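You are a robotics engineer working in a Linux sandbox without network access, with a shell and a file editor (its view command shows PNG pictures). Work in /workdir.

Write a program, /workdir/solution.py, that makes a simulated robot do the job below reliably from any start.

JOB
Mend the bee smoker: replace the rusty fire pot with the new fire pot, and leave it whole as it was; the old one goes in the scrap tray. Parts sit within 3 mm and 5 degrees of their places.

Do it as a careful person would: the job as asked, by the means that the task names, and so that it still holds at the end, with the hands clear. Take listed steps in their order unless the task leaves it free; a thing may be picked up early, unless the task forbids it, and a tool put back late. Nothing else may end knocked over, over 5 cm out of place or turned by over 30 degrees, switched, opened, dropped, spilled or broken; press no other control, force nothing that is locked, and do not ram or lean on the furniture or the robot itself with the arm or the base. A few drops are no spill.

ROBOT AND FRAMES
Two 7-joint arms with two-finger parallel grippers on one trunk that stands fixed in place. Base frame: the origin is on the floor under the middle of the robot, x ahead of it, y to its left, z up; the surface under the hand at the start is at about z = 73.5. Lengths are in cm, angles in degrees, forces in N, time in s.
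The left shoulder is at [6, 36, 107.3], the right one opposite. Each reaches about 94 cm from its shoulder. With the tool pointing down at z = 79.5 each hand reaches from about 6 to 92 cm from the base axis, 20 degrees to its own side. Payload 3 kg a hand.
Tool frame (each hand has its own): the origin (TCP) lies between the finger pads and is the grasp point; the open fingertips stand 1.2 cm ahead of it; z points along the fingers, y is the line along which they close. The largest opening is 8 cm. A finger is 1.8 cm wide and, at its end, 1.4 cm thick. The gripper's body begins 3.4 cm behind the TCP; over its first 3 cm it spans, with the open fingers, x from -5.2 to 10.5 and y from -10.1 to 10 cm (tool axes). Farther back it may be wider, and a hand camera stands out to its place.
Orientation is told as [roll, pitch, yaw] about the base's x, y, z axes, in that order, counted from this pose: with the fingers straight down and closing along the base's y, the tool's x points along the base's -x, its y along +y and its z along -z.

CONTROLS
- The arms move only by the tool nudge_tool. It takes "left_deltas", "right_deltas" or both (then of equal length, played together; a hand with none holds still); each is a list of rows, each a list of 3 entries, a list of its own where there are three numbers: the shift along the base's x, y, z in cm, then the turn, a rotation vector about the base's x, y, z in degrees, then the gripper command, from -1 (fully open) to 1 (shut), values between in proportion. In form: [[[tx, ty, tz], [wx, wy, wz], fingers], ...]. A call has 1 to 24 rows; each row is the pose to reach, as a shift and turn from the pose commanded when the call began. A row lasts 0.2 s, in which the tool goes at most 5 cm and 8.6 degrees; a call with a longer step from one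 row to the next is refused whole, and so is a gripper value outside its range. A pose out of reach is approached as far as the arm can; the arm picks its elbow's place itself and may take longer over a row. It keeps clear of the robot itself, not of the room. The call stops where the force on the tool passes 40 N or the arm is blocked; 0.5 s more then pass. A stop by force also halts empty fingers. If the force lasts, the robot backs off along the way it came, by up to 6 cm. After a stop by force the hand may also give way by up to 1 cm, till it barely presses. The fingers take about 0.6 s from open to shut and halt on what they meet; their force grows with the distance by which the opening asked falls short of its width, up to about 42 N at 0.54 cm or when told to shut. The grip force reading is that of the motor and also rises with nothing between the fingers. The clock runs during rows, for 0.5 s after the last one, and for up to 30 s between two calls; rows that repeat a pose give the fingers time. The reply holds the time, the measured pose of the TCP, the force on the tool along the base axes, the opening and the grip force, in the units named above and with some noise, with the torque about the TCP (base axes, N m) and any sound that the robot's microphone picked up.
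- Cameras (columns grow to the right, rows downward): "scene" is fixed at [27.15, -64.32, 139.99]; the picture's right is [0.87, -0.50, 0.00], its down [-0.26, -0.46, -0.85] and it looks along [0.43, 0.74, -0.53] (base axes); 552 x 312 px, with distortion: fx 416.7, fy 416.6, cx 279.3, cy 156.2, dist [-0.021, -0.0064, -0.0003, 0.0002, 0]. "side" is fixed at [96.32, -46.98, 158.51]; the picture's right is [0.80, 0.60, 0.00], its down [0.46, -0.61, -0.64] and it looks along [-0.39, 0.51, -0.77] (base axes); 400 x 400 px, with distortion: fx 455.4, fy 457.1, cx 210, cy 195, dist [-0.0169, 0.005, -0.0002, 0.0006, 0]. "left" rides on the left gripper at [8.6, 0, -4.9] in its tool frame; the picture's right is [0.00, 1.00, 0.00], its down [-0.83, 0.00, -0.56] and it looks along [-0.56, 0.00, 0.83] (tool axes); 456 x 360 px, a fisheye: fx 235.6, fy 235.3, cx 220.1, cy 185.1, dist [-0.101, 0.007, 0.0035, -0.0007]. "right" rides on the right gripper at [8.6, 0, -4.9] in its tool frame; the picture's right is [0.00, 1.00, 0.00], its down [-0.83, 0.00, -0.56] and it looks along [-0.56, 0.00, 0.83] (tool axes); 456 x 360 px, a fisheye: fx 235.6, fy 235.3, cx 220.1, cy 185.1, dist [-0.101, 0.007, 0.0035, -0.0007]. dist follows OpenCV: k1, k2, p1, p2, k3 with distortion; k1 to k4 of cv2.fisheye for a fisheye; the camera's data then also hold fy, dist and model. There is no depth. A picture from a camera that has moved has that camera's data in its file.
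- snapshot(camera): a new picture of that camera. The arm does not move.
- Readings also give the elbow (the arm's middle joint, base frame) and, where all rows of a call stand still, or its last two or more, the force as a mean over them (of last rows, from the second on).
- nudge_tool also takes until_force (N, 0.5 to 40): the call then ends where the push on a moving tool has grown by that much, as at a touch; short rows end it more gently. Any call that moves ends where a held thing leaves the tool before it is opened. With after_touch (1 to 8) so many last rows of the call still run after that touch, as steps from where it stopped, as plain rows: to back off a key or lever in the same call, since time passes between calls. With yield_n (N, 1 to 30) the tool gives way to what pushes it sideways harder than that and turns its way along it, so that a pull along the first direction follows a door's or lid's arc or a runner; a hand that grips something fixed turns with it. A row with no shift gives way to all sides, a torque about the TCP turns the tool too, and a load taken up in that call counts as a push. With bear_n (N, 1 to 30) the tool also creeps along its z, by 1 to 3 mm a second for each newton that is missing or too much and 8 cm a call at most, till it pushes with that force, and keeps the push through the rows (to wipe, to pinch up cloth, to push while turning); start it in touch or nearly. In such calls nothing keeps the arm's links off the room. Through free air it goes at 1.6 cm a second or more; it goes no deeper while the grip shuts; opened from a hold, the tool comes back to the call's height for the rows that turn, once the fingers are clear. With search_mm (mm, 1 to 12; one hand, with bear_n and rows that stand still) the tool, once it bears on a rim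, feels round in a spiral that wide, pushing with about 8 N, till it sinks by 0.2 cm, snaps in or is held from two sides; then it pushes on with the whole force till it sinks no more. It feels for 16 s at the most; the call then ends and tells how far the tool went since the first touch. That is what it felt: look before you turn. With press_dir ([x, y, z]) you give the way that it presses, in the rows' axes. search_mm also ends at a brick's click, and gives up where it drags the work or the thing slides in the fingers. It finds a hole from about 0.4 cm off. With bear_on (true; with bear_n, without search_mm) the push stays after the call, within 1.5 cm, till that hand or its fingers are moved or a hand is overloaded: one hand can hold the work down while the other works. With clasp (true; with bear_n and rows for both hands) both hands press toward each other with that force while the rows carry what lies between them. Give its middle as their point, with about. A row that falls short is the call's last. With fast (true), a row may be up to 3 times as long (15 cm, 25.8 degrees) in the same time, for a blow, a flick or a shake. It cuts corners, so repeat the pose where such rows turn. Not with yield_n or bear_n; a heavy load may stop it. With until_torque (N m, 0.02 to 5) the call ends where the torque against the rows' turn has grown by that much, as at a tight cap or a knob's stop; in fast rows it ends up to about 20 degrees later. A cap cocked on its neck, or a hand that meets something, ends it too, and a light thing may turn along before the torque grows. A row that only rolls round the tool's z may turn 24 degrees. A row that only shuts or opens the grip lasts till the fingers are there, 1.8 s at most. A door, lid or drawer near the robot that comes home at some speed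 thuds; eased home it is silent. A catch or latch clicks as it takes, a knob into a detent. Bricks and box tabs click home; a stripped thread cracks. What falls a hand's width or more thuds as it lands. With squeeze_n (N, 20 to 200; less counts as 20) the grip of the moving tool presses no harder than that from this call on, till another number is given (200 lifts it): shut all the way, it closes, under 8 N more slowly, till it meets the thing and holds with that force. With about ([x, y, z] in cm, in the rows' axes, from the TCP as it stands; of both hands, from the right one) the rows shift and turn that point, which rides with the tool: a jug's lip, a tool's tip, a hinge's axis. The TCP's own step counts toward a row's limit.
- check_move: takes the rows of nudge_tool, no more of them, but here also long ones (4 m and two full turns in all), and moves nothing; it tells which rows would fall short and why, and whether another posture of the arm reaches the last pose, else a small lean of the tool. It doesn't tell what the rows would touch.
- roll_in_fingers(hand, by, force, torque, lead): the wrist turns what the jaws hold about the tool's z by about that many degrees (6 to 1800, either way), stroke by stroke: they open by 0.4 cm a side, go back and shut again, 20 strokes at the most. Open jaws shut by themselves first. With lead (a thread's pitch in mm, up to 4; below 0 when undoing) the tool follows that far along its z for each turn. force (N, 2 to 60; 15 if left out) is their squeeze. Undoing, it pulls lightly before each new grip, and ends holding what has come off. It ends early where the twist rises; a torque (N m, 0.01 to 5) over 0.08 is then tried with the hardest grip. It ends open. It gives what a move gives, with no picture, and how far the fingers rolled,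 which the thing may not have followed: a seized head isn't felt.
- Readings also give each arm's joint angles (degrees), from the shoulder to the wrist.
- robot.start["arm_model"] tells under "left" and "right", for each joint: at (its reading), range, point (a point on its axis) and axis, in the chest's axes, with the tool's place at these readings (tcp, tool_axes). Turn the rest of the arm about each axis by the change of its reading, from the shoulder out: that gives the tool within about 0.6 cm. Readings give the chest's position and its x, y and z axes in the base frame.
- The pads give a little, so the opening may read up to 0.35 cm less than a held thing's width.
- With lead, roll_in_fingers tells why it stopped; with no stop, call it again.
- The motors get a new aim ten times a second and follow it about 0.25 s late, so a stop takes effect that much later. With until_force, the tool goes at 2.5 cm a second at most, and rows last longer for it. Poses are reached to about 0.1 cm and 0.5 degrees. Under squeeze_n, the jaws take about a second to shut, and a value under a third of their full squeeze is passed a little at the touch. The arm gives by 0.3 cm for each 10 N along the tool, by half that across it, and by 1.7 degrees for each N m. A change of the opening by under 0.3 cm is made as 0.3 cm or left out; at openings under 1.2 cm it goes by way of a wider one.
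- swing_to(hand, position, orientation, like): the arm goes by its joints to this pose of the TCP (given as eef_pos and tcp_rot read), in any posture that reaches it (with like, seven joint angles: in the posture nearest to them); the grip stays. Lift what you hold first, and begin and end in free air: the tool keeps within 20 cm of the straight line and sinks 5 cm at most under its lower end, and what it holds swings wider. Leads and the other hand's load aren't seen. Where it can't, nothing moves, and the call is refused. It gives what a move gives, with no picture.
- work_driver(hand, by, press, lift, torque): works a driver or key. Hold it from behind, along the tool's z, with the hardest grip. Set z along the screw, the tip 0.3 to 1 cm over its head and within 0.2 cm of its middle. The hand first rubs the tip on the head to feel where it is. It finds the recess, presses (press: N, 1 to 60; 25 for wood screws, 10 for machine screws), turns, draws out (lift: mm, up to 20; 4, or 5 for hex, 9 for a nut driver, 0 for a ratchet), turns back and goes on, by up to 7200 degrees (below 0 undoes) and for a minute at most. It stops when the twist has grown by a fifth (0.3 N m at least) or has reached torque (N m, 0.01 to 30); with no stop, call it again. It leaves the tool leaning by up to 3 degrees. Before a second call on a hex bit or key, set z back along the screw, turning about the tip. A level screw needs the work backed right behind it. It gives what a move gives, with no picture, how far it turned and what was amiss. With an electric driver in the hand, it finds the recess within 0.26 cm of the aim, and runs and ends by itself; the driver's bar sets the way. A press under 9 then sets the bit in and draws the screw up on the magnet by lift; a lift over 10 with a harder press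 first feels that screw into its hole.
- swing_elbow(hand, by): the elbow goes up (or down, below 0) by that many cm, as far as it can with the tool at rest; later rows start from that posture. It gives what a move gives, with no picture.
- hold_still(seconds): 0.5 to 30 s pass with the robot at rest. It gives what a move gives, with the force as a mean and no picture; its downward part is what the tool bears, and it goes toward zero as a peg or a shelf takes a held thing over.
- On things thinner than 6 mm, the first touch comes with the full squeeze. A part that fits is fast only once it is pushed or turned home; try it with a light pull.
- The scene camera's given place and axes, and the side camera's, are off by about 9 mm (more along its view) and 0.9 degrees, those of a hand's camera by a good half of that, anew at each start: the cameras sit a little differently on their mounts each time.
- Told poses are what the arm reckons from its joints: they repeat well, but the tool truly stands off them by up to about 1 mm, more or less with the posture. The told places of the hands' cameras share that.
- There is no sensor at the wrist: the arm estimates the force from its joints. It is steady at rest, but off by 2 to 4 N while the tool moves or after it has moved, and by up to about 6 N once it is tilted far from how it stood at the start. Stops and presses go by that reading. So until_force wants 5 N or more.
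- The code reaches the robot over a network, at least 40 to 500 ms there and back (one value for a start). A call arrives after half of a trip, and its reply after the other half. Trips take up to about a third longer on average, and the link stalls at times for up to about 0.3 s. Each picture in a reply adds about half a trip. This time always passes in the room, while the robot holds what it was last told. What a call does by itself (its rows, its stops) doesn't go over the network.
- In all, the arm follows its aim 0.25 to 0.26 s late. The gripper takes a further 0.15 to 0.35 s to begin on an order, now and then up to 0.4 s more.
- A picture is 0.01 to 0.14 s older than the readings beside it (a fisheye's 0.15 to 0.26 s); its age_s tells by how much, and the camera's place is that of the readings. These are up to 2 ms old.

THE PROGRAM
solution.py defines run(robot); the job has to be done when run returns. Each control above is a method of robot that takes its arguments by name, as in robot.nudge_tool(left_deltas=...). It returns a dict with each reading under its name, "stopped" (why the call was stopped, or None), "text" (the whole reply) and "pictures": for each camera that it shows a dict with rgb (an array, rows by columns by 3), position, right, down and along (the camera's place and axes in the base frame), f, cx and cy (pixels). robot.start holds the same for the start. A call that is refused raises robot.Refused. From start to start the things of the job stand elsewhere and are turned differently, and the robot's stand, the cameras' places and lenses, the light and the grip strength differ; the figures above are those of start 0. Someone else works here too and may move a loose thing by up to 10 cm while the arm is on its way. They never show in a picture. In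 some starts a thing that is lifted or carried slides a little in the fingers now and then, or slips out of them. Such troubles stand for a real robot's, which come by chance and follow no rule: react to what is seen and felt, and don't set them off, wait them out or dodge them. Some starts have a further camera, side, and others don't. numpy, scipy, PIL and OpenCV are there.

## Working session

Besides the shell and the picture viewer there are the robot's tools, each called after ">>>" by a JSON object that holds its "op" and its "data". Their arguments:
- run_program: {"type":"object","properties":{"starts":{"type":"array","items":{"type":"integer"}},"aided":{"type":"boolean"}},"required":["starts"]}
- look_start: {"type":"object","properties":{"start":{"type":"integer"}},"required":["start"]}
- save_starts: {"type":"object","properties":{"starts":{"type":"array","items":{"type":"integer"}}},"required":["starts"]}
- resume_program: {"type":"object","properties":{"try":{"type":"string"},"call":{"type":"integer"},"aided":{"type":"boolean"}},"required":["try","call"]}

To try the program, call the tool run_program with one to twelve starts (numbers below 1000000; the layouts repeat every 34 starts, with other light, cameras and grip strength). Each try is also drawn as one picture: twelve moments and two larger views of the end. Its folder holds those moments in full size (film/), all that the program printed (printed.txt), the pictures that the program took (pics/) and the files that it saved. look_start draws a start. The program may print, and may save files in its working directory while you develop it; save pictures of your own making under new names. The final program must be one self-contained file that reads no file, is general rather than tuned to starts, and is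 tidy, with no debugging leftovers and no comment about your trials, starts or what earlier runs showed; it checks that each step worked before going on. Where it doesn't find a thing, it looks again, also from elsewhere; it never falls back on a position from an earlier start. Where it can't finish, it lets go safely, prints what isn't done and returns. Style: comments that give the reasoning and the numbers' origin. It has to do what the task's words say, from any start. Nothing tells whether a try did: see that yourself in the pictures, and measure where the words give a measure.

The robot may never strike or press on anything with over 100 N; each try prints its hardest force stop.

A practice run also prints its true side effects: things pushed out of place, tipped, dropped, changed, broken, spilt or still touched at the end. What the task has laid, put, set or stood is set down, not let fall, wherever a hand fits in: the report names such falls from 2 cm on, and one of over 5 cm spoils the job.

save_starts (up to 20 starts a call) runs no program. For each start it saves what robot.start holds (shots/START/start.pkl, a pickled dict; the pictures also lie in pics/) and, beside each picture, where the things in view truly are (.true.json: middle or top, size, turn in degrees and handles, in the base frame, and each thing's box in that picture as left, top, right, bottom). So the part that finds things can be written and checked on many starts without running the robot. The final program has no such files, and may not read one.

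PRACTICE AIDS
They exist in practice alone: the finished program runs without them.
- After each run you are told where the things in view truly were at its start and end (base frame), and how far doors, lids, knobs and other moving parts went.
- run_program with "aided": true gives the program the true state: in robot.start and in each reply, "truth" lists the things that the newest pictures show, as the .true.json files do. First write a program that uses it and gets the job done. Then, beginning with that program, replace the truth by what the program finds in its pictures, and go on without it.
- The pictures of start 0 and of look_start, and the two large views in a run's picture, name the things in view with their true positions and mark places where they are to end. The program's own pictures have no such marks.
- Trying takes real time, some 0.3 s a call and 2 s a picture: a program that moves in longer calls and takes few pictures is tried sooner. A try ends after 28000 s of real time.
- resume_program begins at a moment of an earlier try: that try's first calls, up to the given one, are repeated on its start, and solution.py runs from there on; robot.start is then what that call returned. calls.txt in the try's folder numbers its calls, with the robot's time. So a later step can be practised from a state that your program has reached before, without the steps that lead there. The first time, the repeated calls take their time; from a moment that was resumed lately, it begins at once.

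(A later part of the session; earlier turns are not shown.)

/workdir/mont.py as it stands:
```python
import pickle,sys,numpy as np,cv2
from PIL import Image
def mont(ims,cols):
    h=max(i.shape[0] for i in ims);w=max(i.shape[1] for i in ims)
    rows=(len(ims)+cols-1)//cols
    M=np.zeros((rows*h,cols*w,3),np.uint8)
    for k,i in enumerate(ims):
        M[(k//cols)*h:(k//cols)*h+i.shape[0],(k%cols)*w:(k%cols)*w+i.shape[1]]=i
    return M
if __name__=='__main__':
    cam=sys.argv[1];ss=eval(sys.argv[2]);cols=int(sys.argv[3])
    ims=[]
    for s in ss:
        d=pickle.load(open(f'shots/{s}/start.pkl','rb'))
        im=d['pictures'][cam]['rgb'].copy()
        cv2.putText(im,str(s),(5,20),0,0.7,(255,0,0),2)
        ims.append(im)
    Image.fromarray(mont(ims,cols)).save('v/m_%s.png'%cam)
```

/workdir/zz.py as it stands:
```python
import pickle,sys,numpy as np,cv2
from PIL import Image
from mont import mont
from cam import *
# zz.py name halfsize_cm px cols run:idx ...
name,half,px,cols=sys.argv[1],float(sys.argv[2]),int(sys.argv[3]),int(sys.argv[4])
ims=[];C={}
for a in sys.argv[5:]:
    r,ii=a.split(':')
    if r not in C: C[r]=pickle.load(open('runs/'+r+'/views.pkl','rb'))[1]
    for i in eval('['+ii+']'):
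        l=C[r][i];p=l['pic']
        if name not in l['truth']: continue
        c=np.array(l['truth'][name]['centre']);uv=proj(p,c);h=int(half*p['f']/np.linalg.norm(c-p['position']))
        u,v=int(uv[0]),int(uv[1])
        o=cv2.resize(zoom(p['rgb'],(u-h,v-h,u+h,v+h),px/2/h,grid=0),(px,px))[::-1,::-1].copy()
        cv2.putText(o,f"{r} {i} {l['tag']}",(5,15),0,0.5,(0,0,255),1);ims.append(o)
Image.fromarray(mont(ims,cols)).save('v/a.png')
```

View /workdir/v/b.png

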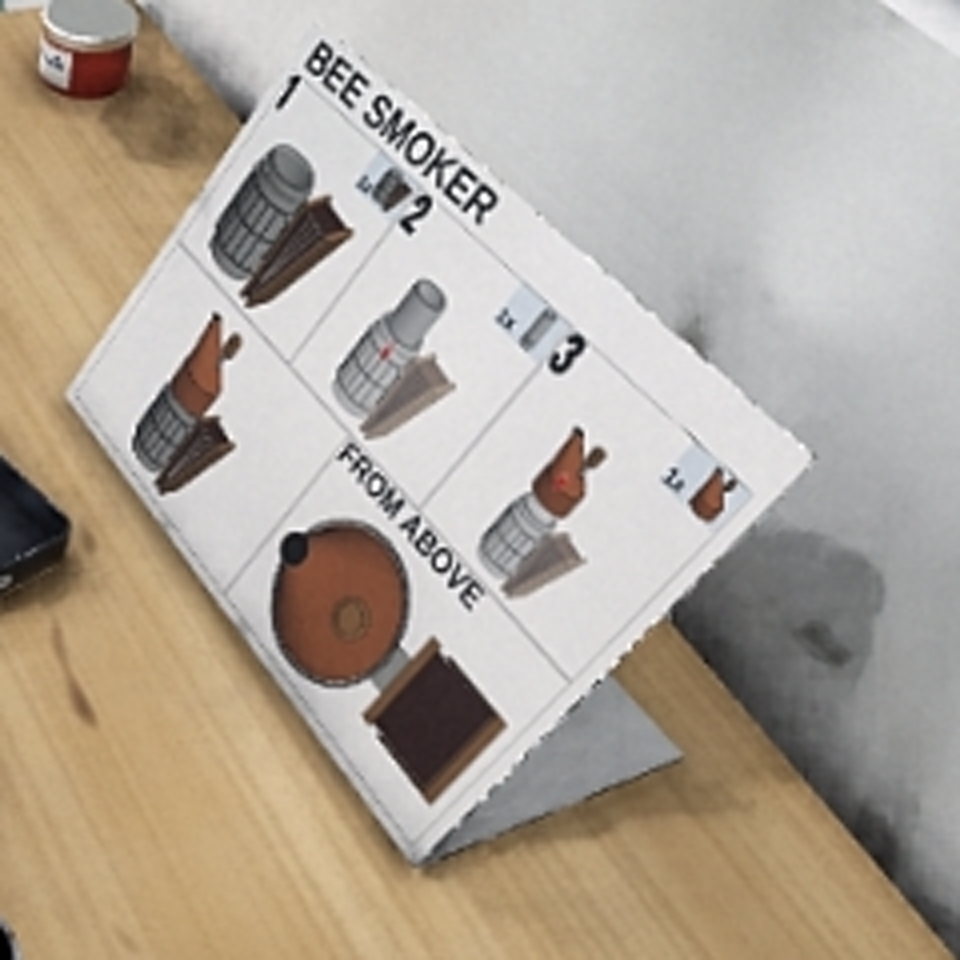

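View /workdir/v/a.png

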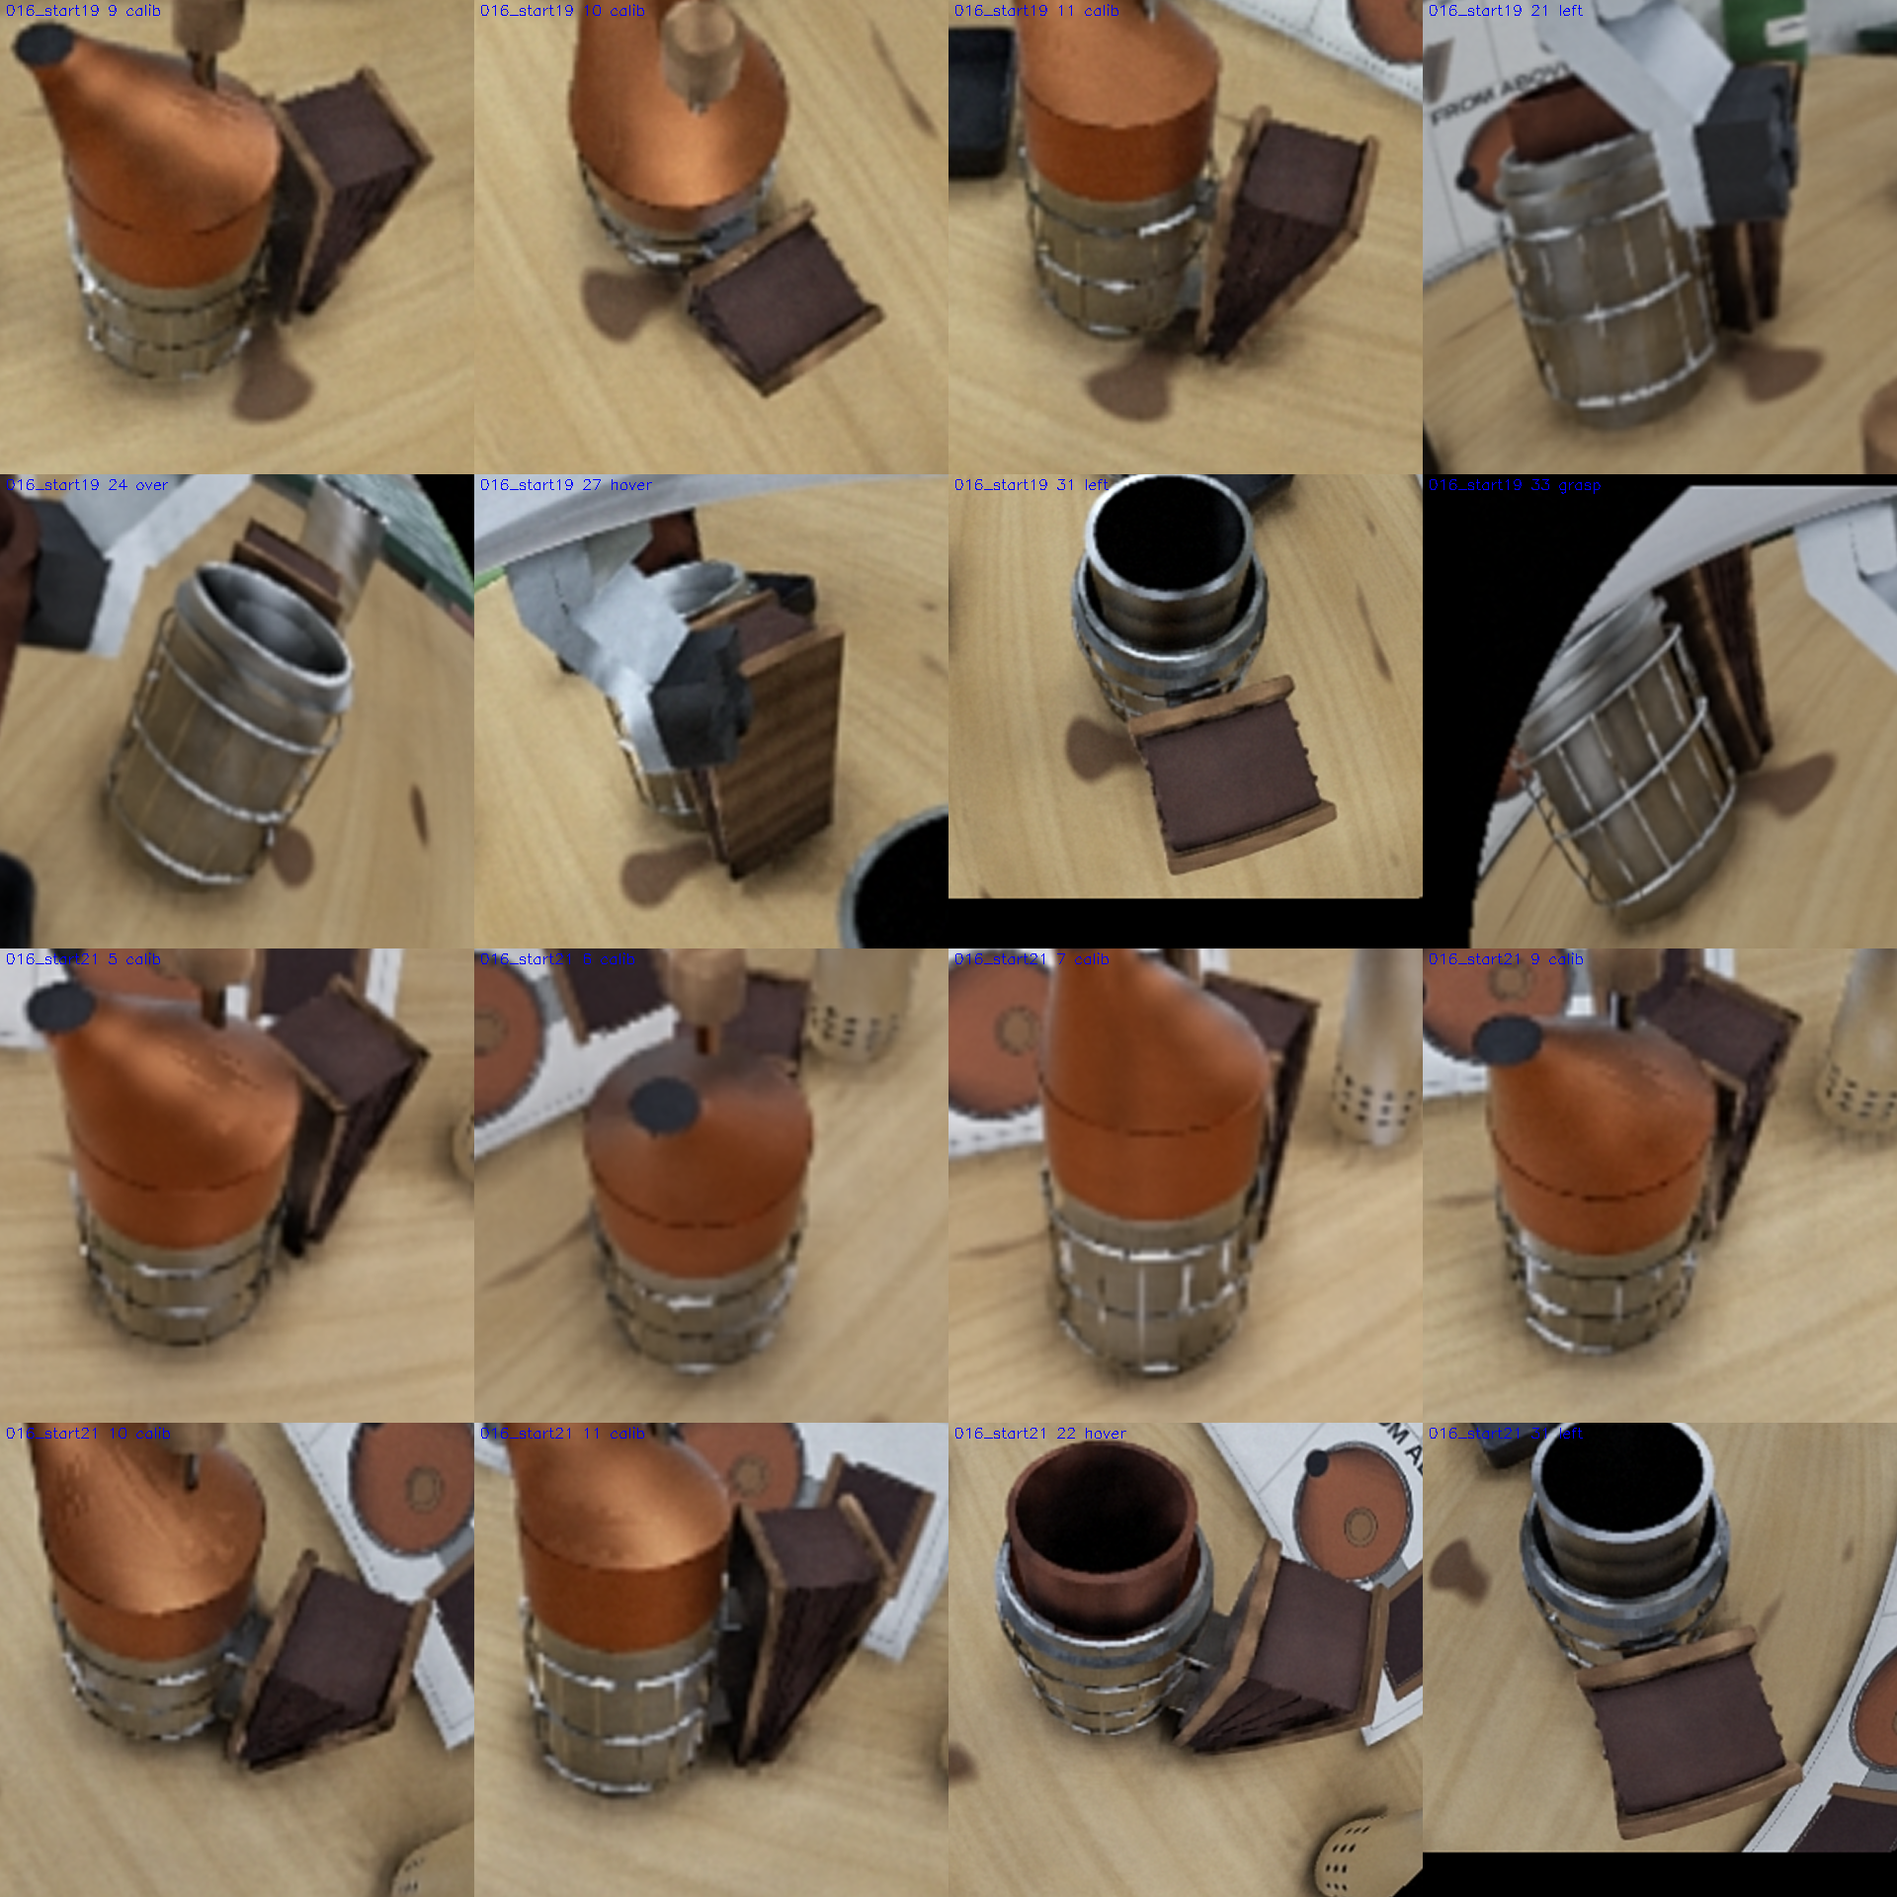

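```bash
cd /workdir && sed -i 's/        l=C\[r\]\[i\];p=l/        if i>=len(C[r]): continue\n        l=C[r][i];p=l/' zz.py && python zz.py "new fire pot" 13 340 5 017_start19:23,24,25,26,27,28,29,30,31,32 017_start4:23,24,25,26,27,28,29,30,31,32 && cp v/a.png v/b.png && python zz.py "smoker nozzle" 11 340 5 017_start19:29,30,31,32 017_start4:29,30,31,32 017_start1:25,26,27,28 017_start21:25,26,27,28 017_start5:24,25,26,27
```

```text
(no output)
```

View /workdir/v/b.png

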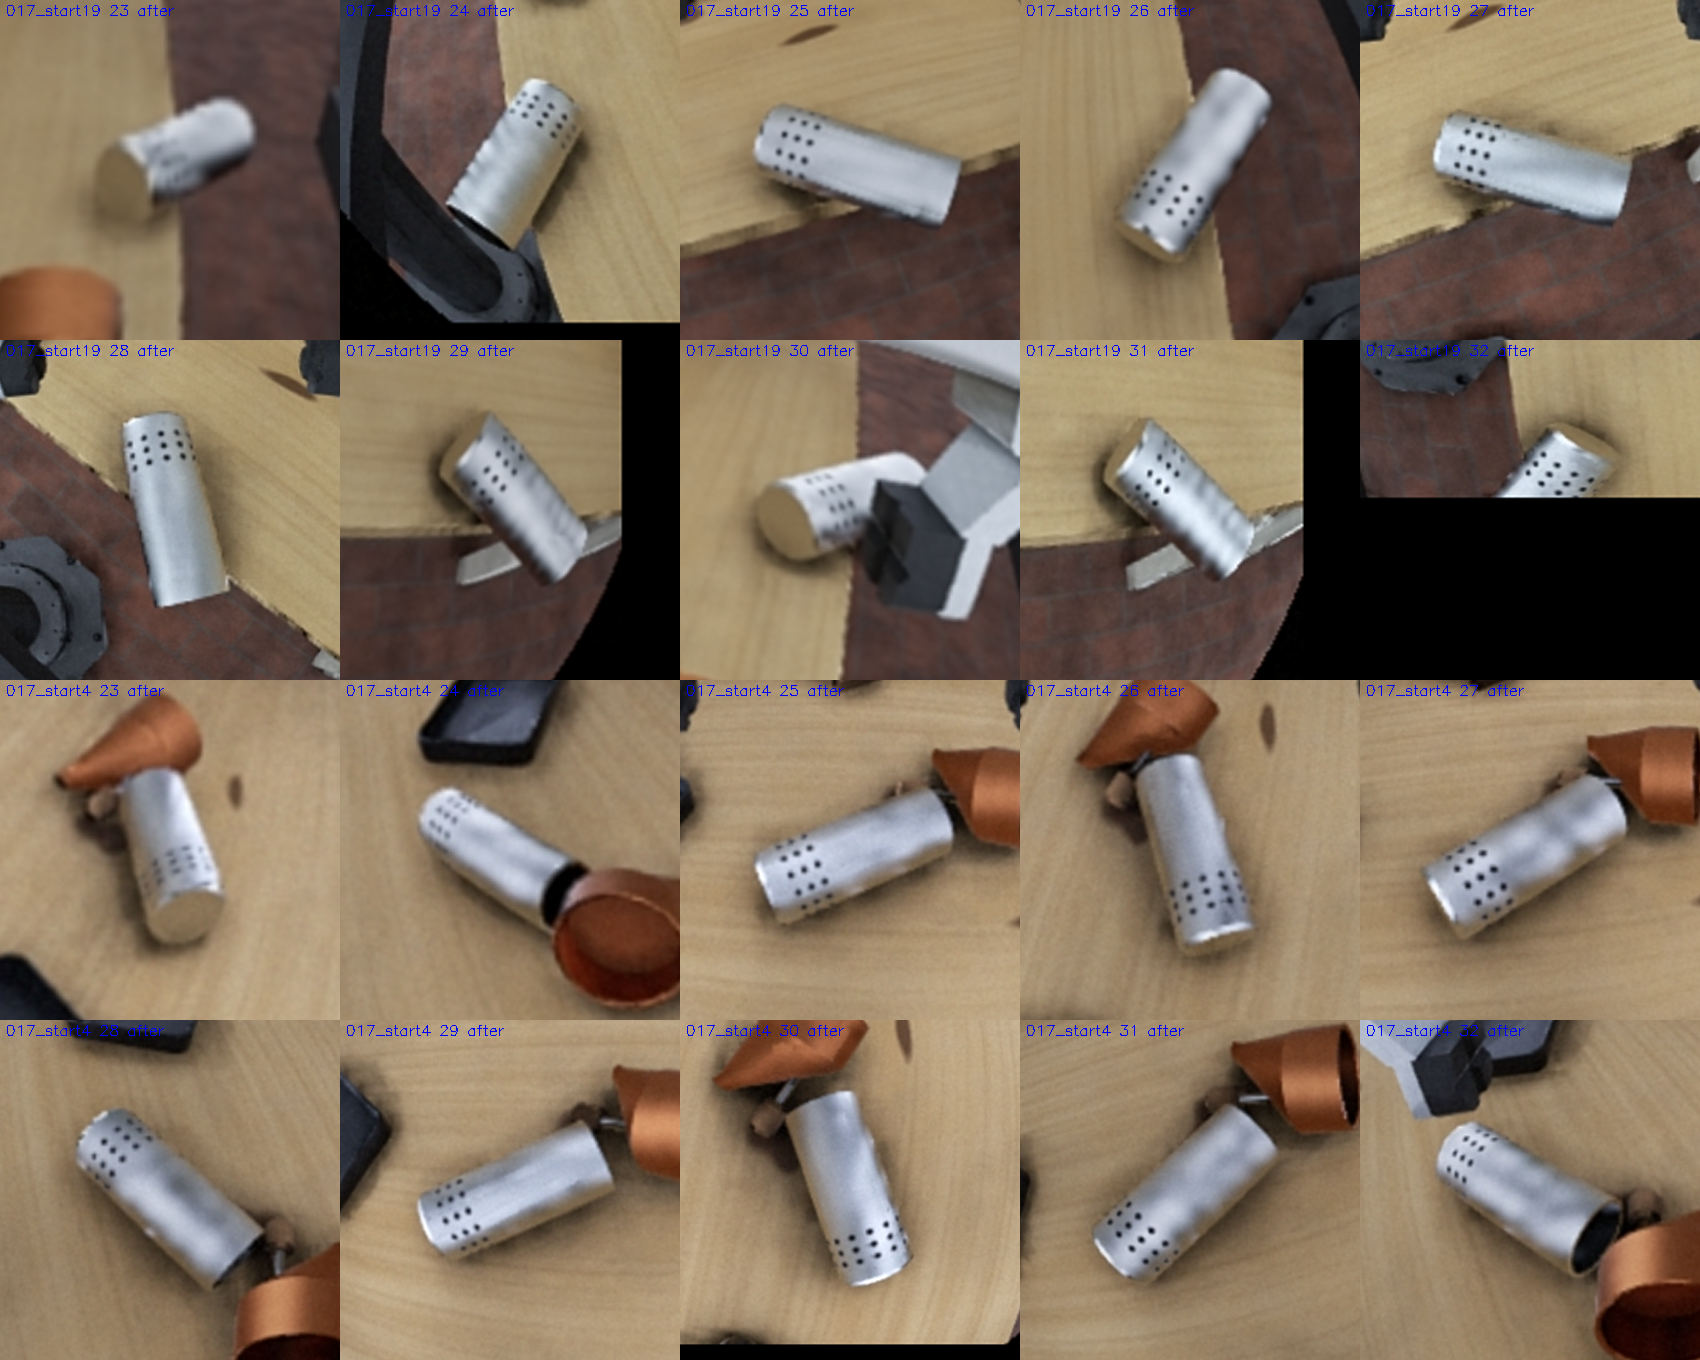

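View /workdir/v/a.png

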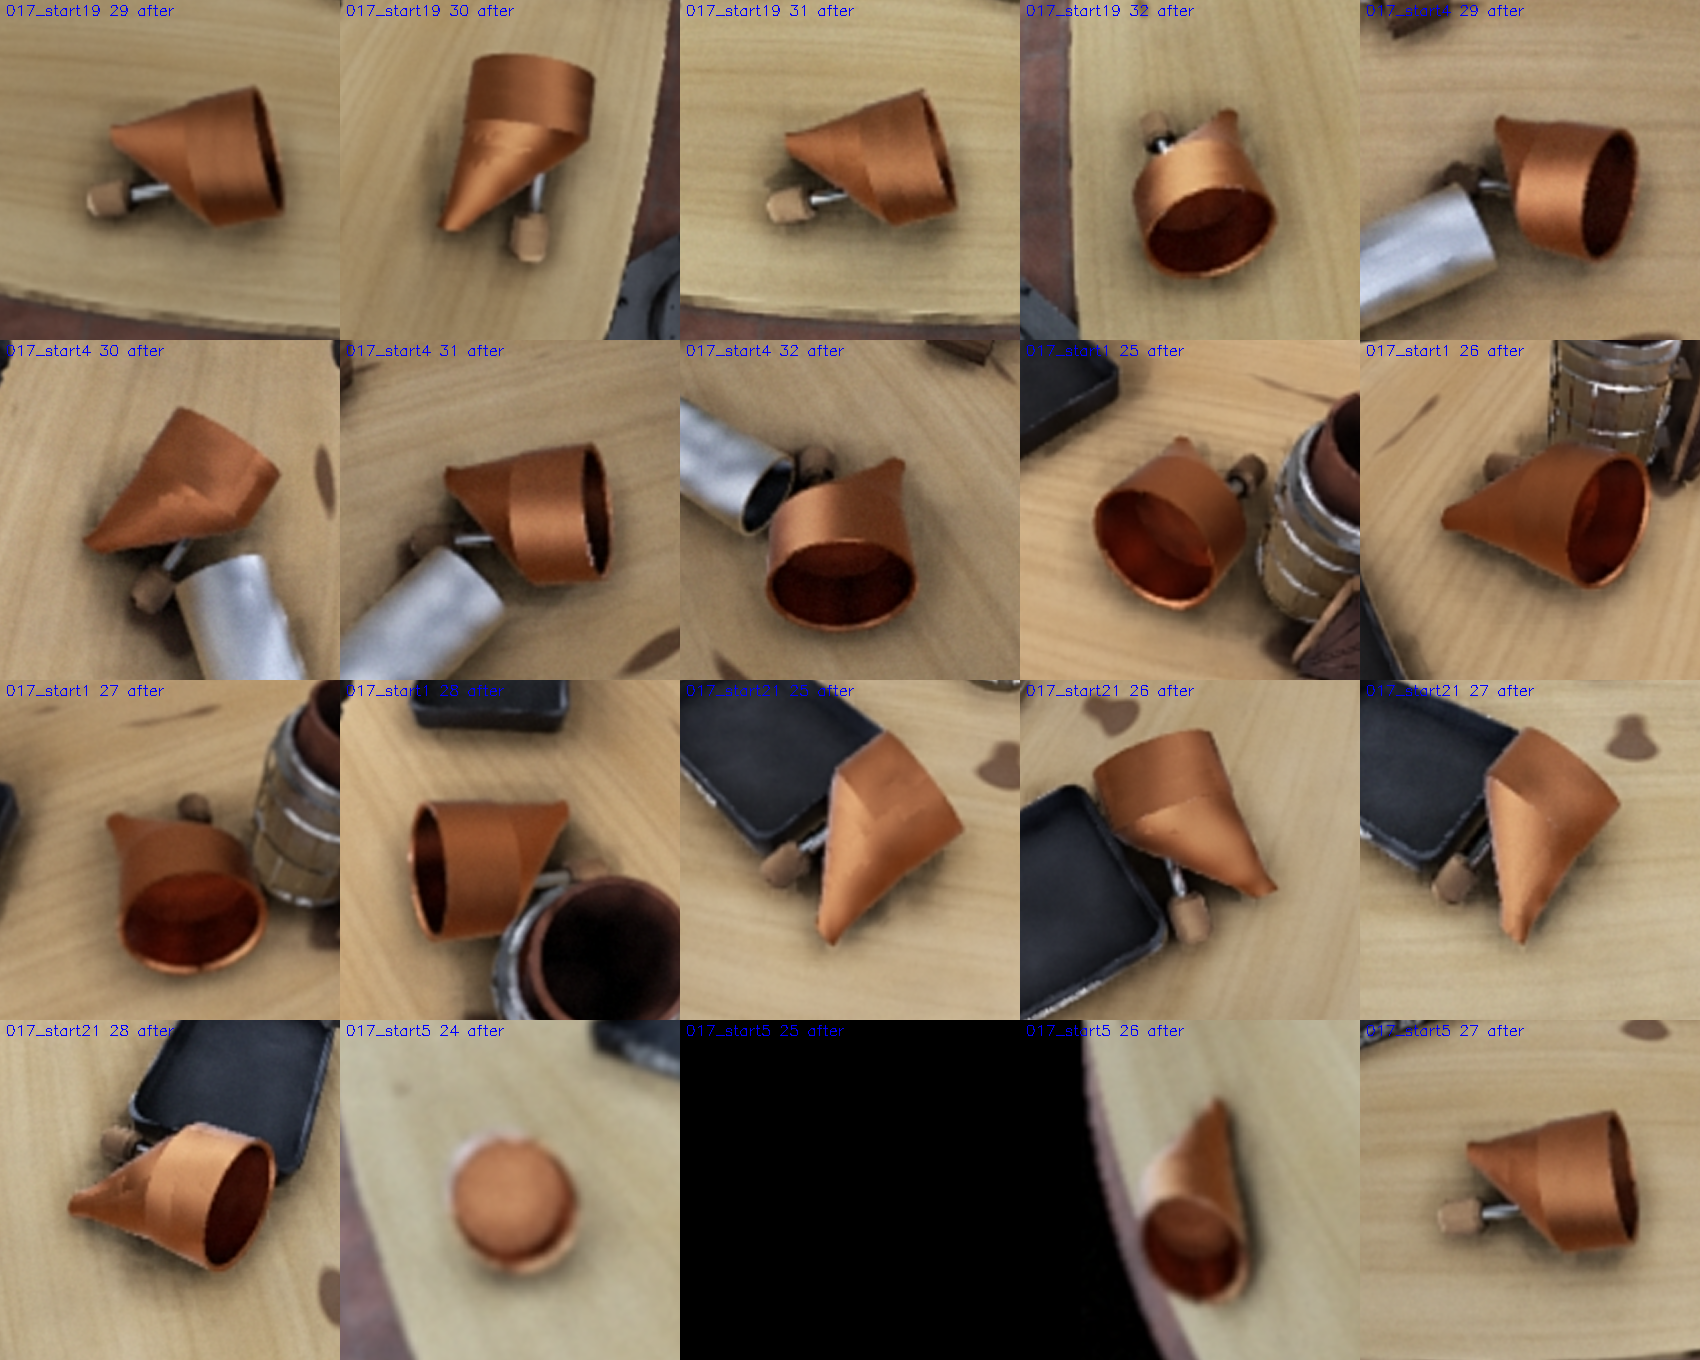

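>>> {"op": "run_program", "data": {"starts": [6,8,10,11,12,13,14,15,16,17,18,20], "aided": true}}

```text
start 6: the program ran to its end; ended at 128 s after 56 calls; force stops 0; side effects: none; picture: runs/018_start6/film.png
truly, at the start (base frame, cm): bee smoker middle [68.8, -11.8, 79.9], turned -87.0 degrees; new fire pot middle [86.3, -2.2, 80.7], turned -43.0 degrees; smoker nozzle middle [68.5, -7.8, 91.0], turned -87.0 degrees; porch scrap top [76.6, 18.7, 73.9], turned -104.0 degrees; scrap tray middle [76.6, 18.7, 75.0], turned -104.0 degrees
truly, at the end (base frame, cm): bee smoker middle [68.8, -11.4, 79.9], turned -86.0 degrees; new fire pot middle [86.3, -2.2, 80.7], turned -43.0 degrees; smoker nozzle middle [64.0, -19.4, 77.2], turned -142.0 degrees; rusty fire pot middle [68.5, -7.9, 81.1], turned -86.0 degrees; porch scrap top [76.6, 18.7, 73.9], turned -104.0 degrees
take_nozzle_off
   pull left [  0.4   0.7   5.4  30.  -12.    7.3   0.   30.   68.  315. ]
   pressed 0.72 [ 0.8 -0.8 -1.8]
      call 31 t 72.2 None ['heard: pop']
      TRUTH rocked smoker  [-0.1  0.3  0.1] yaw 0.0 tilt 1 believed 0.0
      TRUTH off rusty fire pot  [-0.1   0.26 -0.05] yaw 0 tilt 0 believed 0.0
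      call 40 t 93.0 stopped in row 13 (left hand): the held thing left the tool; the commanded pose is now the measured one ['heard: thud']
TROUBLE the nozzle slipped out of the fingers
      TRUTH trouble nozzle  [ 16.52 -16.82 -26.59] yaw -59.2 tilt 104 believed 0.1

start 8: the program ran to its end; ended at 167 s after 91 calls; force stops 0; side effects: none; picture: runs/018_start8/film.png
truly, at the start (base frame, cm): bee smoker middle [79.6, -4.7, 79.9], turned -72.0 degrees; new fire pot middle [63.5, -22.9, 80.7], turned -141.0 degrees; smoker nozzle middle [78.4, -0.9, 91.0], turned -72.0 degrees; porch scrap top [71.3, 20.8, 73.9], turned -106.0 degrees; scrap tray middle [71.3, 20.8, 75.0], turned -106.0 degrees
truly, at the end (base frame, cm): bee smoker middle [78.7, -3.0, 79.9], turned -71.0 degrees; new fire pot middle [63.7, -22.5, 80.8], turned -142.0 degrees; smoker nozzle middle [54.8, -2.7, 79.5], turned -91.0 degrees; rusty fire pot middle [71.3, 20.8, 81.2], turned -63.0 degrees; porch scrap top [71.3, 20.8, 73.9], turned -106.0 degrees; scrap tray middle [71.3, 20.8, 75.0], turned -106.0 degrees
take_nozzle_off
   pull left [  0.5   0.5   4.5  30.  -25.    7.3   0.  -15.   68.    0. ]
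   pressed 0.08 [-3.7  1.3  3.1]
      call 31 t 62.0 None ['heard: pop']
      TRUTH rocked smoker  [-0.6  1.2  0.2] yaw -1.0 tilt 4 believed 0.0
      TRUTH rocked nozzle held [-0.21  0.38  0.02] yaw -1.1 tilt 8 believed 12.0
      TRUTH off smoker  [-0.9  1.7  0. ] yaw 1.0 tilt 0 believed 0.0
      TRUTH off nozzle held [-0.19  0.36  0.15] yaw -1.1 tilt 5 believed 0.2
      TRUTH off rusty fire pot  [-0.84  1.53 -0.05] yaw 0 tilt 0 believed 0.0
      TRUTH over nozzle held [-0.07 -0.01 -0.05] yaw -0.9 tilt 2 believed 0.1
   set down nozzle 0.13
      TRUTH left nozzle  [-0.25 -0.08 -0.14] yaw -0.9 tilt 0 believed 0.1
scrap_old_pot
   pick rusty fire pot left 0.24
   set down rusty fire pot -0.06
fit_new_pot
   pick new fire pot left 0.31
      call 75 t 136.8 stopped in row 1 (left hand): the held thing left the tool; the commanded pose is now the measured one []
TROUBLE the new fire pot slipped out of the fingers
      TRUTH trouble new fire pot  [-0.01 -0.23 -2.86] yaw 0 tilt 5 believed 0.0

start 10: the program ran to its end; ended at 184 s after 110 calls; force stops 1, the hardest at 40 N; side effects: none; picture: runs/018_start10/film.png
truly, at the start (base frame, cm): bee smoker middle [72.8, -2.5, 79.9], turned -68.0 degrees; new fire pot middle [77.3, -23.3, 80.7], turned -106.0 degrees; smoker nozzle middle [71.3, 1.3, 91.0], turned -68.0 degrees; porch scrap top [65.0, 18.6, 73.9], turned -101.0 degrees; scrap tray middle [65.0, 18.6, 75.0], turned -101.0 degrees
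truly, at the end (base frame, cm): bee smoker middle [72.2, -0.8, 79.9], turned -68.0 degrees; new fire pot middle [70.8, 2.6, 81.2], turned -83.0 degrees; smoker nozzle middle [70.7, 2.9, 91.4], turned -68.0 degrees; rusty fire pot middle [65.0, 18.6, 81.2], turned -56.0 degrees; porch scrap top [65.0, 18.6, 73.9], turned -101.0 degrees; scrap tray middle [65.0, 18.6, 75.0], turned -101.0 degrees
take_nozzle_off
   pull left [  0.4   0.9   5.3 330.  -12.    7.3   0.    0.   55.  135. ]
   pressed 0.63 [ 1.2 -0.2 -0.7]
      TRUTH rocked smoker  [-0.2  0.7  0.1] yaw 0.0 tilt 2 believed 0.0
      TRUTH rocked nozzle held [-0.17  0.17 -0.06] yaw -0.1 tilt 10 believed 11.7
      call 32 t 58.9 stopped in row 5 (right hand): the force on the tool passed its limit at 40 N (the readings are from after the stop); the commanded pose is now the measured one ['heard: pop']
      TRUTH off smoker  [-0.4  0.9 -0.1] yaw 0.0 tilt 0 believed 0.0
      TRUTH off nozzle held [-0.13  0.13  0.06] yaw 0.2 tilt 2 believed 0.2
      TRUTH off rusty fire pot  [-0.5   1.42 -0.05] yaw 0 tilt 0 believed 0.0
      TRUTH over nozzle held [-0.02  0.26  0.13] yaw 0.8 tilt 2 believed 0.1
   set down nozzle 0.15
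      TRUTH left nozzle  [ 0.19 -0.15 -0.15] yaw -1.3 tilt 0 believed 0.4
scrap_old_pot
   pick rusty fire pot left 0.12
   set down rusty fire pot -0.05
fit_new_pot
   pick new fire pot right 0.24
   pot in -0.04
put_nozzle_on
   pick nozzle left 0.3
   push 0.78 [ 1.4 -1.5 -1.3] False
   push 0.35 [ 1.7 -1.1 -0.9] False

start 11: the program ran to its end; ended at 193 s after 110 calls; force stops 0; side effects: none; picture: runs/018_start11/film.png
truly, at the start (base frame, cm): bee smoker middle [71.2, -2.3, 79.9], turned -39.0 degrees; new fire pot middle [55.4, -9.1, 80.7], turned 126.0 degrees; smoker nozzle middle [68.1, 0.2, 91.0], turned -39.0 degrees; porch scrap top [82.0, 26.3, 73.9], turned -54.0 degrees
truly, at the end (base frame, cm): bee smoker middle [70.7, -1.8, 79.9], turned -38.0 degrees; new fire pot middle [67.8, 0.3, 81.2], turned 127.0 degrees; smoker nozzle middle [67.5, 0.6, 91.0], turned -39.0 degrees; rusty fire pot middle [81.9, 26.3, 81.2], turned -9.0 degrees; porch scrap top [82.0, 26.3, 73.9], turned -54.0 degrees
take_nozzle_off
   pull left [  0.4   0.7   5.3 330.  -12.    7.3   0.  -30.   68.   45. ]
   pressed 0.69 [-2.7  1.2  1.8]
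      call 32 t 61.6 None ['heard: pop']
      TRUTH rocked smoker  [-0.3  0.2  0.1] yaw 1.0 tilt 1 believed 0.0
      TRUTH off rusty fire pot  [-0.29  0.14 -0.05] yaw 0 tilt 0 believed 0.0
   set down nozzle 0.02
scrap_old_pot
   pick rusty fire pot left 0.12
   set down rusty fire pot -0.05
fit_new_pot
   pick new fire pot right 0.22
   pot in -0.06
put_nozzle_on
   pick nozzle left 0.3
   push 0.67 [ 0.7  0.1 -1.9] False
      call 103 t 183.6 stopped in row 16 (left hand): the force on the tool changed by as much as was asked; the commanded pose now lies on the row's line, as far along as the tool got ['heard: snap']
   push 0.0 [-0.3 -0.4  0.6] True

start 12: the program ran to its end; ended at 233 s after 111 calls; force stops 0; side effects: none; picture: runs/018_start12/film.png
truly, at the start (base frame, cm): bee smoker middle [66.5, -12.5, 79.9], turned -97.0 degrees; new fire pot middle [44.9, 5.3, 80.7], turned -113.0 degrees; smoker nozzle middle [66.9, -8.5, 91.0], turned -97.0 degrees; porch scrap top [63.7, 12.5, 73.9], turned 156.0 degrees; scrap tray middle [63.7, 12.5, 75.0], turned 156.0 degrees
truly, at the end (base frame, cm): bee smoker middle [66.5, -12.1, 79.9], turned -97.0 degrees; new fire pot middle [67.0, -8.5, 81.2], turned -109.0 degrees; smoker nozzle middle [67.0, -8.1, 91.0], turned -97.0 degrees; rusty fire pot middle [63.8, 12.5, 81.2], turned -84.0 degrees; porch scrap top [63.7, 12.5, 73.9], turned 156.0 degrees; scrap tray middle [63.7, 12.5, 75.0], turned 156.0 degrees
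take_nozzle_off
   pull left [  0.4   0.7   5.4  30.  -12.    7.3   0.   30.   68.  315. ]
   pressed 0.69 [2.7 1.  1.4]
      call 31 t 72.1 None ['heard: pop']
      TRUTH rocked smoker  [0.  0.4 0. ] yaw 0.0 tilt 0 believed 0.0
   set down nozzle 0.05
scrap_old_pot
   pick rusty fire pot left 0.12
   set down rusty fire pot -0.08
fit_new_pot
   pick new fire pot left 0.23
   pot in -0.07
put_nozzle_on
   pick nozzle right 0.3
      TRUTH hover nozzle  [-8.2  2.5  0. ] yaw 3.0 tilt 0 believed 0.0
MOVED the nozzle has been moved
put_nozzle_on
   pick nozzle left 0.31
   push 0.73 [-0.2  1.   0.3] False
      call 104 t 220.7 None ['heard: snap']
   push -0.03 [-2.9  2.4 21.1] True

start 13: the program ran to its end; ended at 208 s after 112 calls; force stops 0; side effects: none; picture: runs/018_start13/film.png
truly, at the start (base frame, cm): bee smoker middle [74.9, -15.2, 79.9], turned -162.0 degrees; new fire pot middle [58.6, -24.2, 80.7], turned -57.0 degrees; smoker nozzle middle [78.7, -13.9, 91.0], turned -162.0 degrees; porch scrap top [71.7, 13.7, 73.9], turned -94.0 degrees; scrap tray middle [71.7, 13.7, 75.0], turned -94.0 degrees
truly, at the end (base frame, cm): bee smoker middle [76.4, -14.8, 79.9], turned -161.0 degrees; new fire pot middle [80.1, -13.6, 81.2], turned -56.0 degrees; smoker nozzle middle [80.3, -13.5, 91.3], turned -161.0 degrees; rusty fire pot middle [71.7, 13.8, 81.2], turned -141.0 degrees; porch scrap top [71.8, 13.7, 73.9], turned -94.0 degrees
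take_nozzle_off
   pull right [  0.4   1.5   4.3 315.   12.    7.3  -1.6 -15.   55.  180. ]
   pressed 0.14 [0.9 0.7 0.1]
      TRUTH rocked smoker  [0.8 0.  0.2] yaw 0.0 tilt 3 believed 0.0
      TRUTH rocked nozzle held [0.16 0.02 0.06] yaw -0.1 tilt 10 believed 11.6
      call 34 t 81.8 None ['heard: pop']
      TRUTH off smoker  [1.5 0.4 0. ] yaw 1.0 tilt 0 believed 0.0
      TRUTH off nozzle held [ 0.09 -0.03  0.16] yaw -0.0 tilt 2 believed 0.2
      TRUTH off rusty fire pot  [ 1.33  0.34 -0.05] yaw 0 tilt 0 believed 0.0
      TRUTH over nozzle held [0.07 0.1  0.04] yaw -0.1 tilt 2 believed 0.1
   set down nozzle 0.1
scrap_old_pot
   pick rusty fire pot right 0.22
   set down rusty fire pot -0.08
fit_new_pot
   pick new fire pot right 0.22
   pot in -0.13
put_nozzle_on
   pick nozzle right 0.31
   push 0.77 [-0.4  2.  -0.5] False
   push 0.24 [-0.4  1.7 -1.8] False

start 14: the program ran to its end; ended at 143 s after 69 calls; force stops 0; side effects: none; picture: runs/018_start14/film.png
truly, at the start (base frame, cm): bee smoker middle [73.9, -3.6, 79.9], turned -63.0 degrees; new fire pot middle [73.7, -24.8, 80.7], turned -27.0 degrees; smoker nozzle middle [72.1, 0.0, 91.0], turned -63.0 degrees; porch scrap top [63.1, 22.7, 73.9], turned -55.0 degrees; scrap tray middle [63.1, 22.7, 75.0], turned -55.0 degrees
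truly, at the end (base frame, cm): bee smoker middle [73.7, -2.9, 79.9], turned -63.0 degrees; new fire pot middle [73.7, -24.8, 80.7], turned -27.0 degrees; smoker nozzle middle [48.8, -2.5, 79.5], turned -76.0 degrees; rusty fire pot middle [72.3, 0.2, 81.2], turned -61.0 degrees; porch scrap top [63.1, 22.7, 73.9], turned -55.0 degrees; smoker leaflet middle [98.8, 0.8, 86.8], turned -101.0 degrees; scrap tray middle [63.1, 22.7, 75.0], turned -55.0 degrees
take_nozzle_off
   pull left [  0.4   0.8   5.2 330.  -12.    7.3   0.  -45.   55.  225. ]
   pressed 0.6 [ 2.5  1.6 -1.7]
      TRUTH rocked smoker  [-0.1  0.4  0.1] yaw 0.0 tilt 1 believed 0.0
      call 32 t 71.9 None ['heard: pop']
      TRUTH off smoker  [-0.1  0.3 -0.1] yaw 0.0 tilt 0 believed 0.0
      TRUTH off rusty fire pot  [-0.1   0.56 -0.05] yaw 0 tilt 0 believed 0.0
   set down nozzle 0.06
      TRUTH left nozzle  [-0.06  0.24 -0.05] yaw -0.9 tilt 0 believed 0.3
scrap_old_pot
   pick rusty fire pot left 0.12
      call 53 t 110.7 stopped in row 6 (left hand): the held thing left the tool; the commanded pose is now the measured one []
TROUBLE the rusty fire pot slipped out of the fingers
      TRUTH trouble rusty fire pot  [ 0.23 -0.09 -7.38] yaw 0 tilt 0 believed 0.2

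start 15: the program ran to its end; ended at 228 s after 110 calls; force stops 0; side effects: none; picture: runs/018_start15/film.png
truly, at the start (base frame, cm): bee smoker middle [70.9, -9.0, 79.9], turned -89.0 degrees; new fire pot middle [77.6, -27.0, 80.7], turned 48.0 degrees; smoker nozzle middle [70.8, -4.9, 91.0], turned -89.0 degrees; porch scrap top [62.5, 12.0, 73.9], turned -109.0 degrees; scrap tray middle [62.5, 12.0, 75.0], turned -109.0 degrees
truly, at the end (base frame, cm): bee smoker middle [70.9, -8.1, 79.9], turned -88.0 degrees; new fire pot middle [70.7, -4.4, 81.2], turned 60.0 degrees; smoker nozzle middle [70.8, -4.1, 91.4], turned -89.0 degrees; rusty fire pot middle [62.4, 12.0, 81.2], turned -79.0 degrees; porch scrap top [62.5, 12.0, 73.9], turned -109.0 degrees; scrap tray middle [62.5, 12.0, 75.0], turned -109.0 degrees
take_nozzle_off
   pull left [  0.4   0.7   5.4 330.  -12.    7.3   0.  -30.   68.   45. ]
   pressed 0.67 [1.2 0.8 2. ]
      call 32 t 72.7 None ['heard: pop']
      TRUTH rocked smoker  [0.1 0.5 0.1] yaw 0.0 tilt 1 believed 0.0
      TRUTH off smoker  [-0.1  0.3 -0.1] yaw 0.0 tilt 0 believed 0.0
      TRUTH off nozzle held [-0.04  0.09  0.01] yaw 0.7 tilt 2 believed 0.4
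      TRUTH off rusty fire pot  [-0.03  0.75 -0.05] yaw 0 tilt 0 believed 0.0
   set down nozzle 0.09
scrap_old_pot
   pick rusty fire pot left 0.13
   set down rusty fire pot -0.04
fit_new_pot
   pick new fire pot right 0.24
   pot in -0.03
put_nozzle_on
   pick nozzle left 0.3
   push 0.79 [ 0.  -2.1 -0.5] False
   push 0.37 [-1.5 -0.4  0.7] False

start 16: the program ran to its end; ended at 200 s after 109 calls; force stops 0; side effects: none; picture: runs/018_start16/film.png
truly, at the start (base frame, cm): bee smoker middle [55.1, -1.4, 79.9], turned -135.0 degrees; new fire pot middle [71.7, 0.5, 80.7], turned 33.0 degrees; smoker nozzle middle [58.0, 1.5, 91.0], turned -135.0 degrees; porch scrap top [62.3, 20.7, 73.9], turned -54.0 degrees; scrap tray middle [62.3, 20.7, 75.0], turned -54.0 degrees
truly, at the end (base frame, cm): bee smoker middle [55.4, -1.0, 79.9], turned -134.0 degrees; new fire pot middle [58.0, 1.7, 81.2], turned 31.0 degrees; smoker nozzle middle [58.3, 1.8, 91.3], turned -134.0 degrees; rusty fire pot middle [62.3, 20.7, 81.2], turned -113.0 degrees; porch scrap top [62.3, 20.7, 73.9], turned -54.0 degrees; scrap tray middle [62.3, 20.7, 75.0], turned -54.0 degrees
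take_nozzle_off
   pull left [  0.4   0.7   5.1  30.  -12.    7.3   0.   30.   68.   45. ]
   pressed 0.69 [ 0.3 -0.9  2.9]
      call 34 t 70.4 None ['heard: pop']
   set down nozzle 0.02
scrap_old_pot
   pick rusty fire pot left 0.16
   set down rusty fire pot -0.06
fit_new_pot
   pick new fire pot left 0.2
   pot in -0.05
put_nozzle_on
   pick nozzle left 0.31
   push 0.58 [-0.1  1.9 -2.3] False
   push 0.24 [ 0.   1.8 -0.7] False

start 17: the program ran to its end; ended at 236 s after 111 calls; force stops 0; side effects: none; picture: runs/018_start17/film.png
truly, at the start (base frame, cm): bee smoker middle [65.9, -4.0, 79.9], turned -115.0 degrees; new fire pot middle [51.4, -16.4, 80.7], turned -40.0 degrees; smoker nozzle middle [67.6, -0.3, 91.0], turned -115.0 degrees; porch scrap top [61.3, 23.9, 73.9], turned -90.0 degrees; scrap tray middle [61.3, 23.9, 75.0], turned -90.0 degrees
truly, at the end (base frame, cm): bee smoker middle [66.3, -2.9, 79.9], turned -115.0 degrees; new fire pot middle [67.9, 0.4, 81.2], turned -36.0 degrees; smoker nozzle middle [68.0, 0.7, 91.4], turned -116.0 degrees; rusty fire pot middle [61.3, 23.9, 81.2], turned -94.0 degrees; porch scrap top [61.3, 23.9, 73.9], turned -90.0 degrees; scrap tray middle [61.3, 23.9, 75.0], turned -90.0 degrees
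take_nozzle_off
   pull left [  0.4   0.7   5.2  30.  -12.    7.3   0.   45.   55.  135. ]
   pressed 0.69 [0.4 2.4 3.6]
      TRUTH rocked smoker  [0.  0.4 0.1] yaw 0.0 tilt 2 believed 0.0
      call 31 t 76.6 None ['heard: pop']
      TRUTH off smoker  [ 0.4  0.6 -0.1] yaw 0.0 tilt 0 believed 0.0
      TRUTH off rusty fire pot  [ 0.32  0.8  -0.05] yaw 0 tilt 0 believed 0.0
   set down nozzle 0.05
scrap_old_pot
   pick rusty fire pot left 0.12
   set down rusty fire pot -0.06
fit_new_pot
   pick new fire pot right 0.22
   pot in 0.02
put_nozzle_on
   pick nozzle right 0.31
      TRUTH hover nozzle  [-7.6 -1.   0. ] yaw 10.0 tilt 0 believed 0.0
MOVED the nozzle has been moved
put_nozzle_on
   pick nozzle right 0.31
   push 0.76 [0.5 1.5 0.6] False
   push 0.4 [-0.1  0.7  0.6] False

start 18: the program ran to its end; ended at 218 s after 120 calls; force stops 0; side effects: none; picture: runs/018_start18/film.png
truly, at the start (base frame, cm): bee smoker middle [60.7, -16.6, 79.9], turned -115.0 degrees; new fire pot middle [62.9, -35.4, 80.7], turned -135.0 degrees; smoker nozzle middle [62.4, -13.0, 91.0], turned -115.0 degrees; porch scrap top [68.3, 14.8, 73.9], turned -127.0 degrees; scrap tray middle [68.3, 14.8, 75.0], turned -127.0 degrees
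truly, at the end (base frame, cm): bee smoker middle [61.1, -16.4, 79.9], turned -116.0 degrees; new fire pot middle [62.8, -13.2, 81.2], turned -115.0 degrees; smoker nozzle middle [62.8, -12.9, 91.4], turned -115.0 degrees; rusty fire pot middle [68.4, 14.8, 81.2], turned -97.0 degrees; porch scrap top [68.3, 14.8, 73.9], turned -127.0 degrees
take_nozzle_off
   pull right [  0.6   0.7   5.3 330.  -12.    7.3   0.  -30.   68.   45. ]
   pressed 0.65 [0.1 0.7 2. ]
      call 35 t 74.9 None ['heard: pop']
      TRUTH rocked smoker  [0.2 0.2 0. ] yaw 0.0 tilt 1 believed 0.0
   set down nozzle 0.04
scrap_old_pot
   pick rusty fire pot left 0.12
   set down rusty fire pot -0.06
fit_new_pot
   pick new fire pot right 0.24
   pot in -0.04
put_nozzle_on
   pick nozzle right 0.3
   push 0.72 [ 0.5 -1.1 -3.7] False
   push 0.34 [ 0.6 -2.2 -2.2] False
      TRUTH on nozzle  [-0.01 -0.25  0.05] yaw 0.1 tilt 1 believed 0.1

start 20: the program ran to its end; ended at 212 s after 119 calls; force stops 0; side effects: none; picture: runs/018_start20/film.png
truly, at the start (base frame, cm): bee smoker middle [67.4, 6.9, 79.9], turned -76.0 degrees; new fire pot middle [52.7, -1.5, 80.7], turned -41.0 degrees; smoker nozzle middle [66.5, 10.8, 91.0], turned -76.0 degrees; porch scrap top [52.0, 29.2, 73.9], turned -74.0 degrees; scrap tray middle [52.0, 29.2, 75.0], turned -74.0 degrees; smoker leaflet middle [95.9, -1.2, 86.8], turned -95.0 degrees
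truly, at the end (base frame, cm): bee smoker middle [67.1, 8.0, 79.9], turned -76.0 degrees; new fire pot middle [66.2, 11.6, 81.2], turned -46.0 degrees; smoker nozzle middle [66.1, 11.9, 91.0], turned -76.0 degrees; rusty fire pot middle [52.0, 29.3, 81.2], turned -60.0 degrees; porch scrap top [52.0, 29.2, 73.9], turned -74.0 degrees; scrap tray middle [52.0, 29.2, 75.0], turned -74.0 degrees
take_nozzle_off
   pull left [  0.4   0.7   5.2  30.  -12.    7.3   0.    0.   55.  225. ]
   pressed 0.65 [-0.6  0.4 -1.3]
      call 32 t 63.7 None ['heard: pop']
      TRUTH rocked smoker  [0.  0.5 0.1] yaw 0.0 tilt 1 believed 0.0
      TRUTH off smoker  [-0.2  0.4 -0.1] yaw 0.0 tilt 0 believed 0.0
      TRUTH off nozzle held [-0.13  0.19  0.  ] yaw -0.1 tilt 2 believed 0.3
      TRUTH off rusty fire pot  [-0.19  0.86 -0.05] yaw 0 tilt 0 believed 0.0
      TRUTH over nozzle held [0.02 0.2  0.08] yaw -0.1 tilt 2 believed 0.2
   set down nozzle 0.08
      TRUTH left nozzle  [-0.01  0.35 -0.08] yaw -0.2 tilt 0 believed 0.4
scrap_old_pot
   pick rusty fire pot left 0.14
   set down rusty fire pot -0.08
fit_new_pot
   pick new fire pot right 0.23
   pot in -0.02
put_nozzle_on
   pick nozzle left 0.3
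   push 0.7 [ 0.  -0.5  0.3] False
      call 112 t 203.0 stopped in row 16 (left hand): the force on the tool changed by as much as was asked; the commanded pose now lies on the row's line, as far along as the tool got ['heard: snap']
   push -0.08 [-0.5  0.7  0.5] True
```

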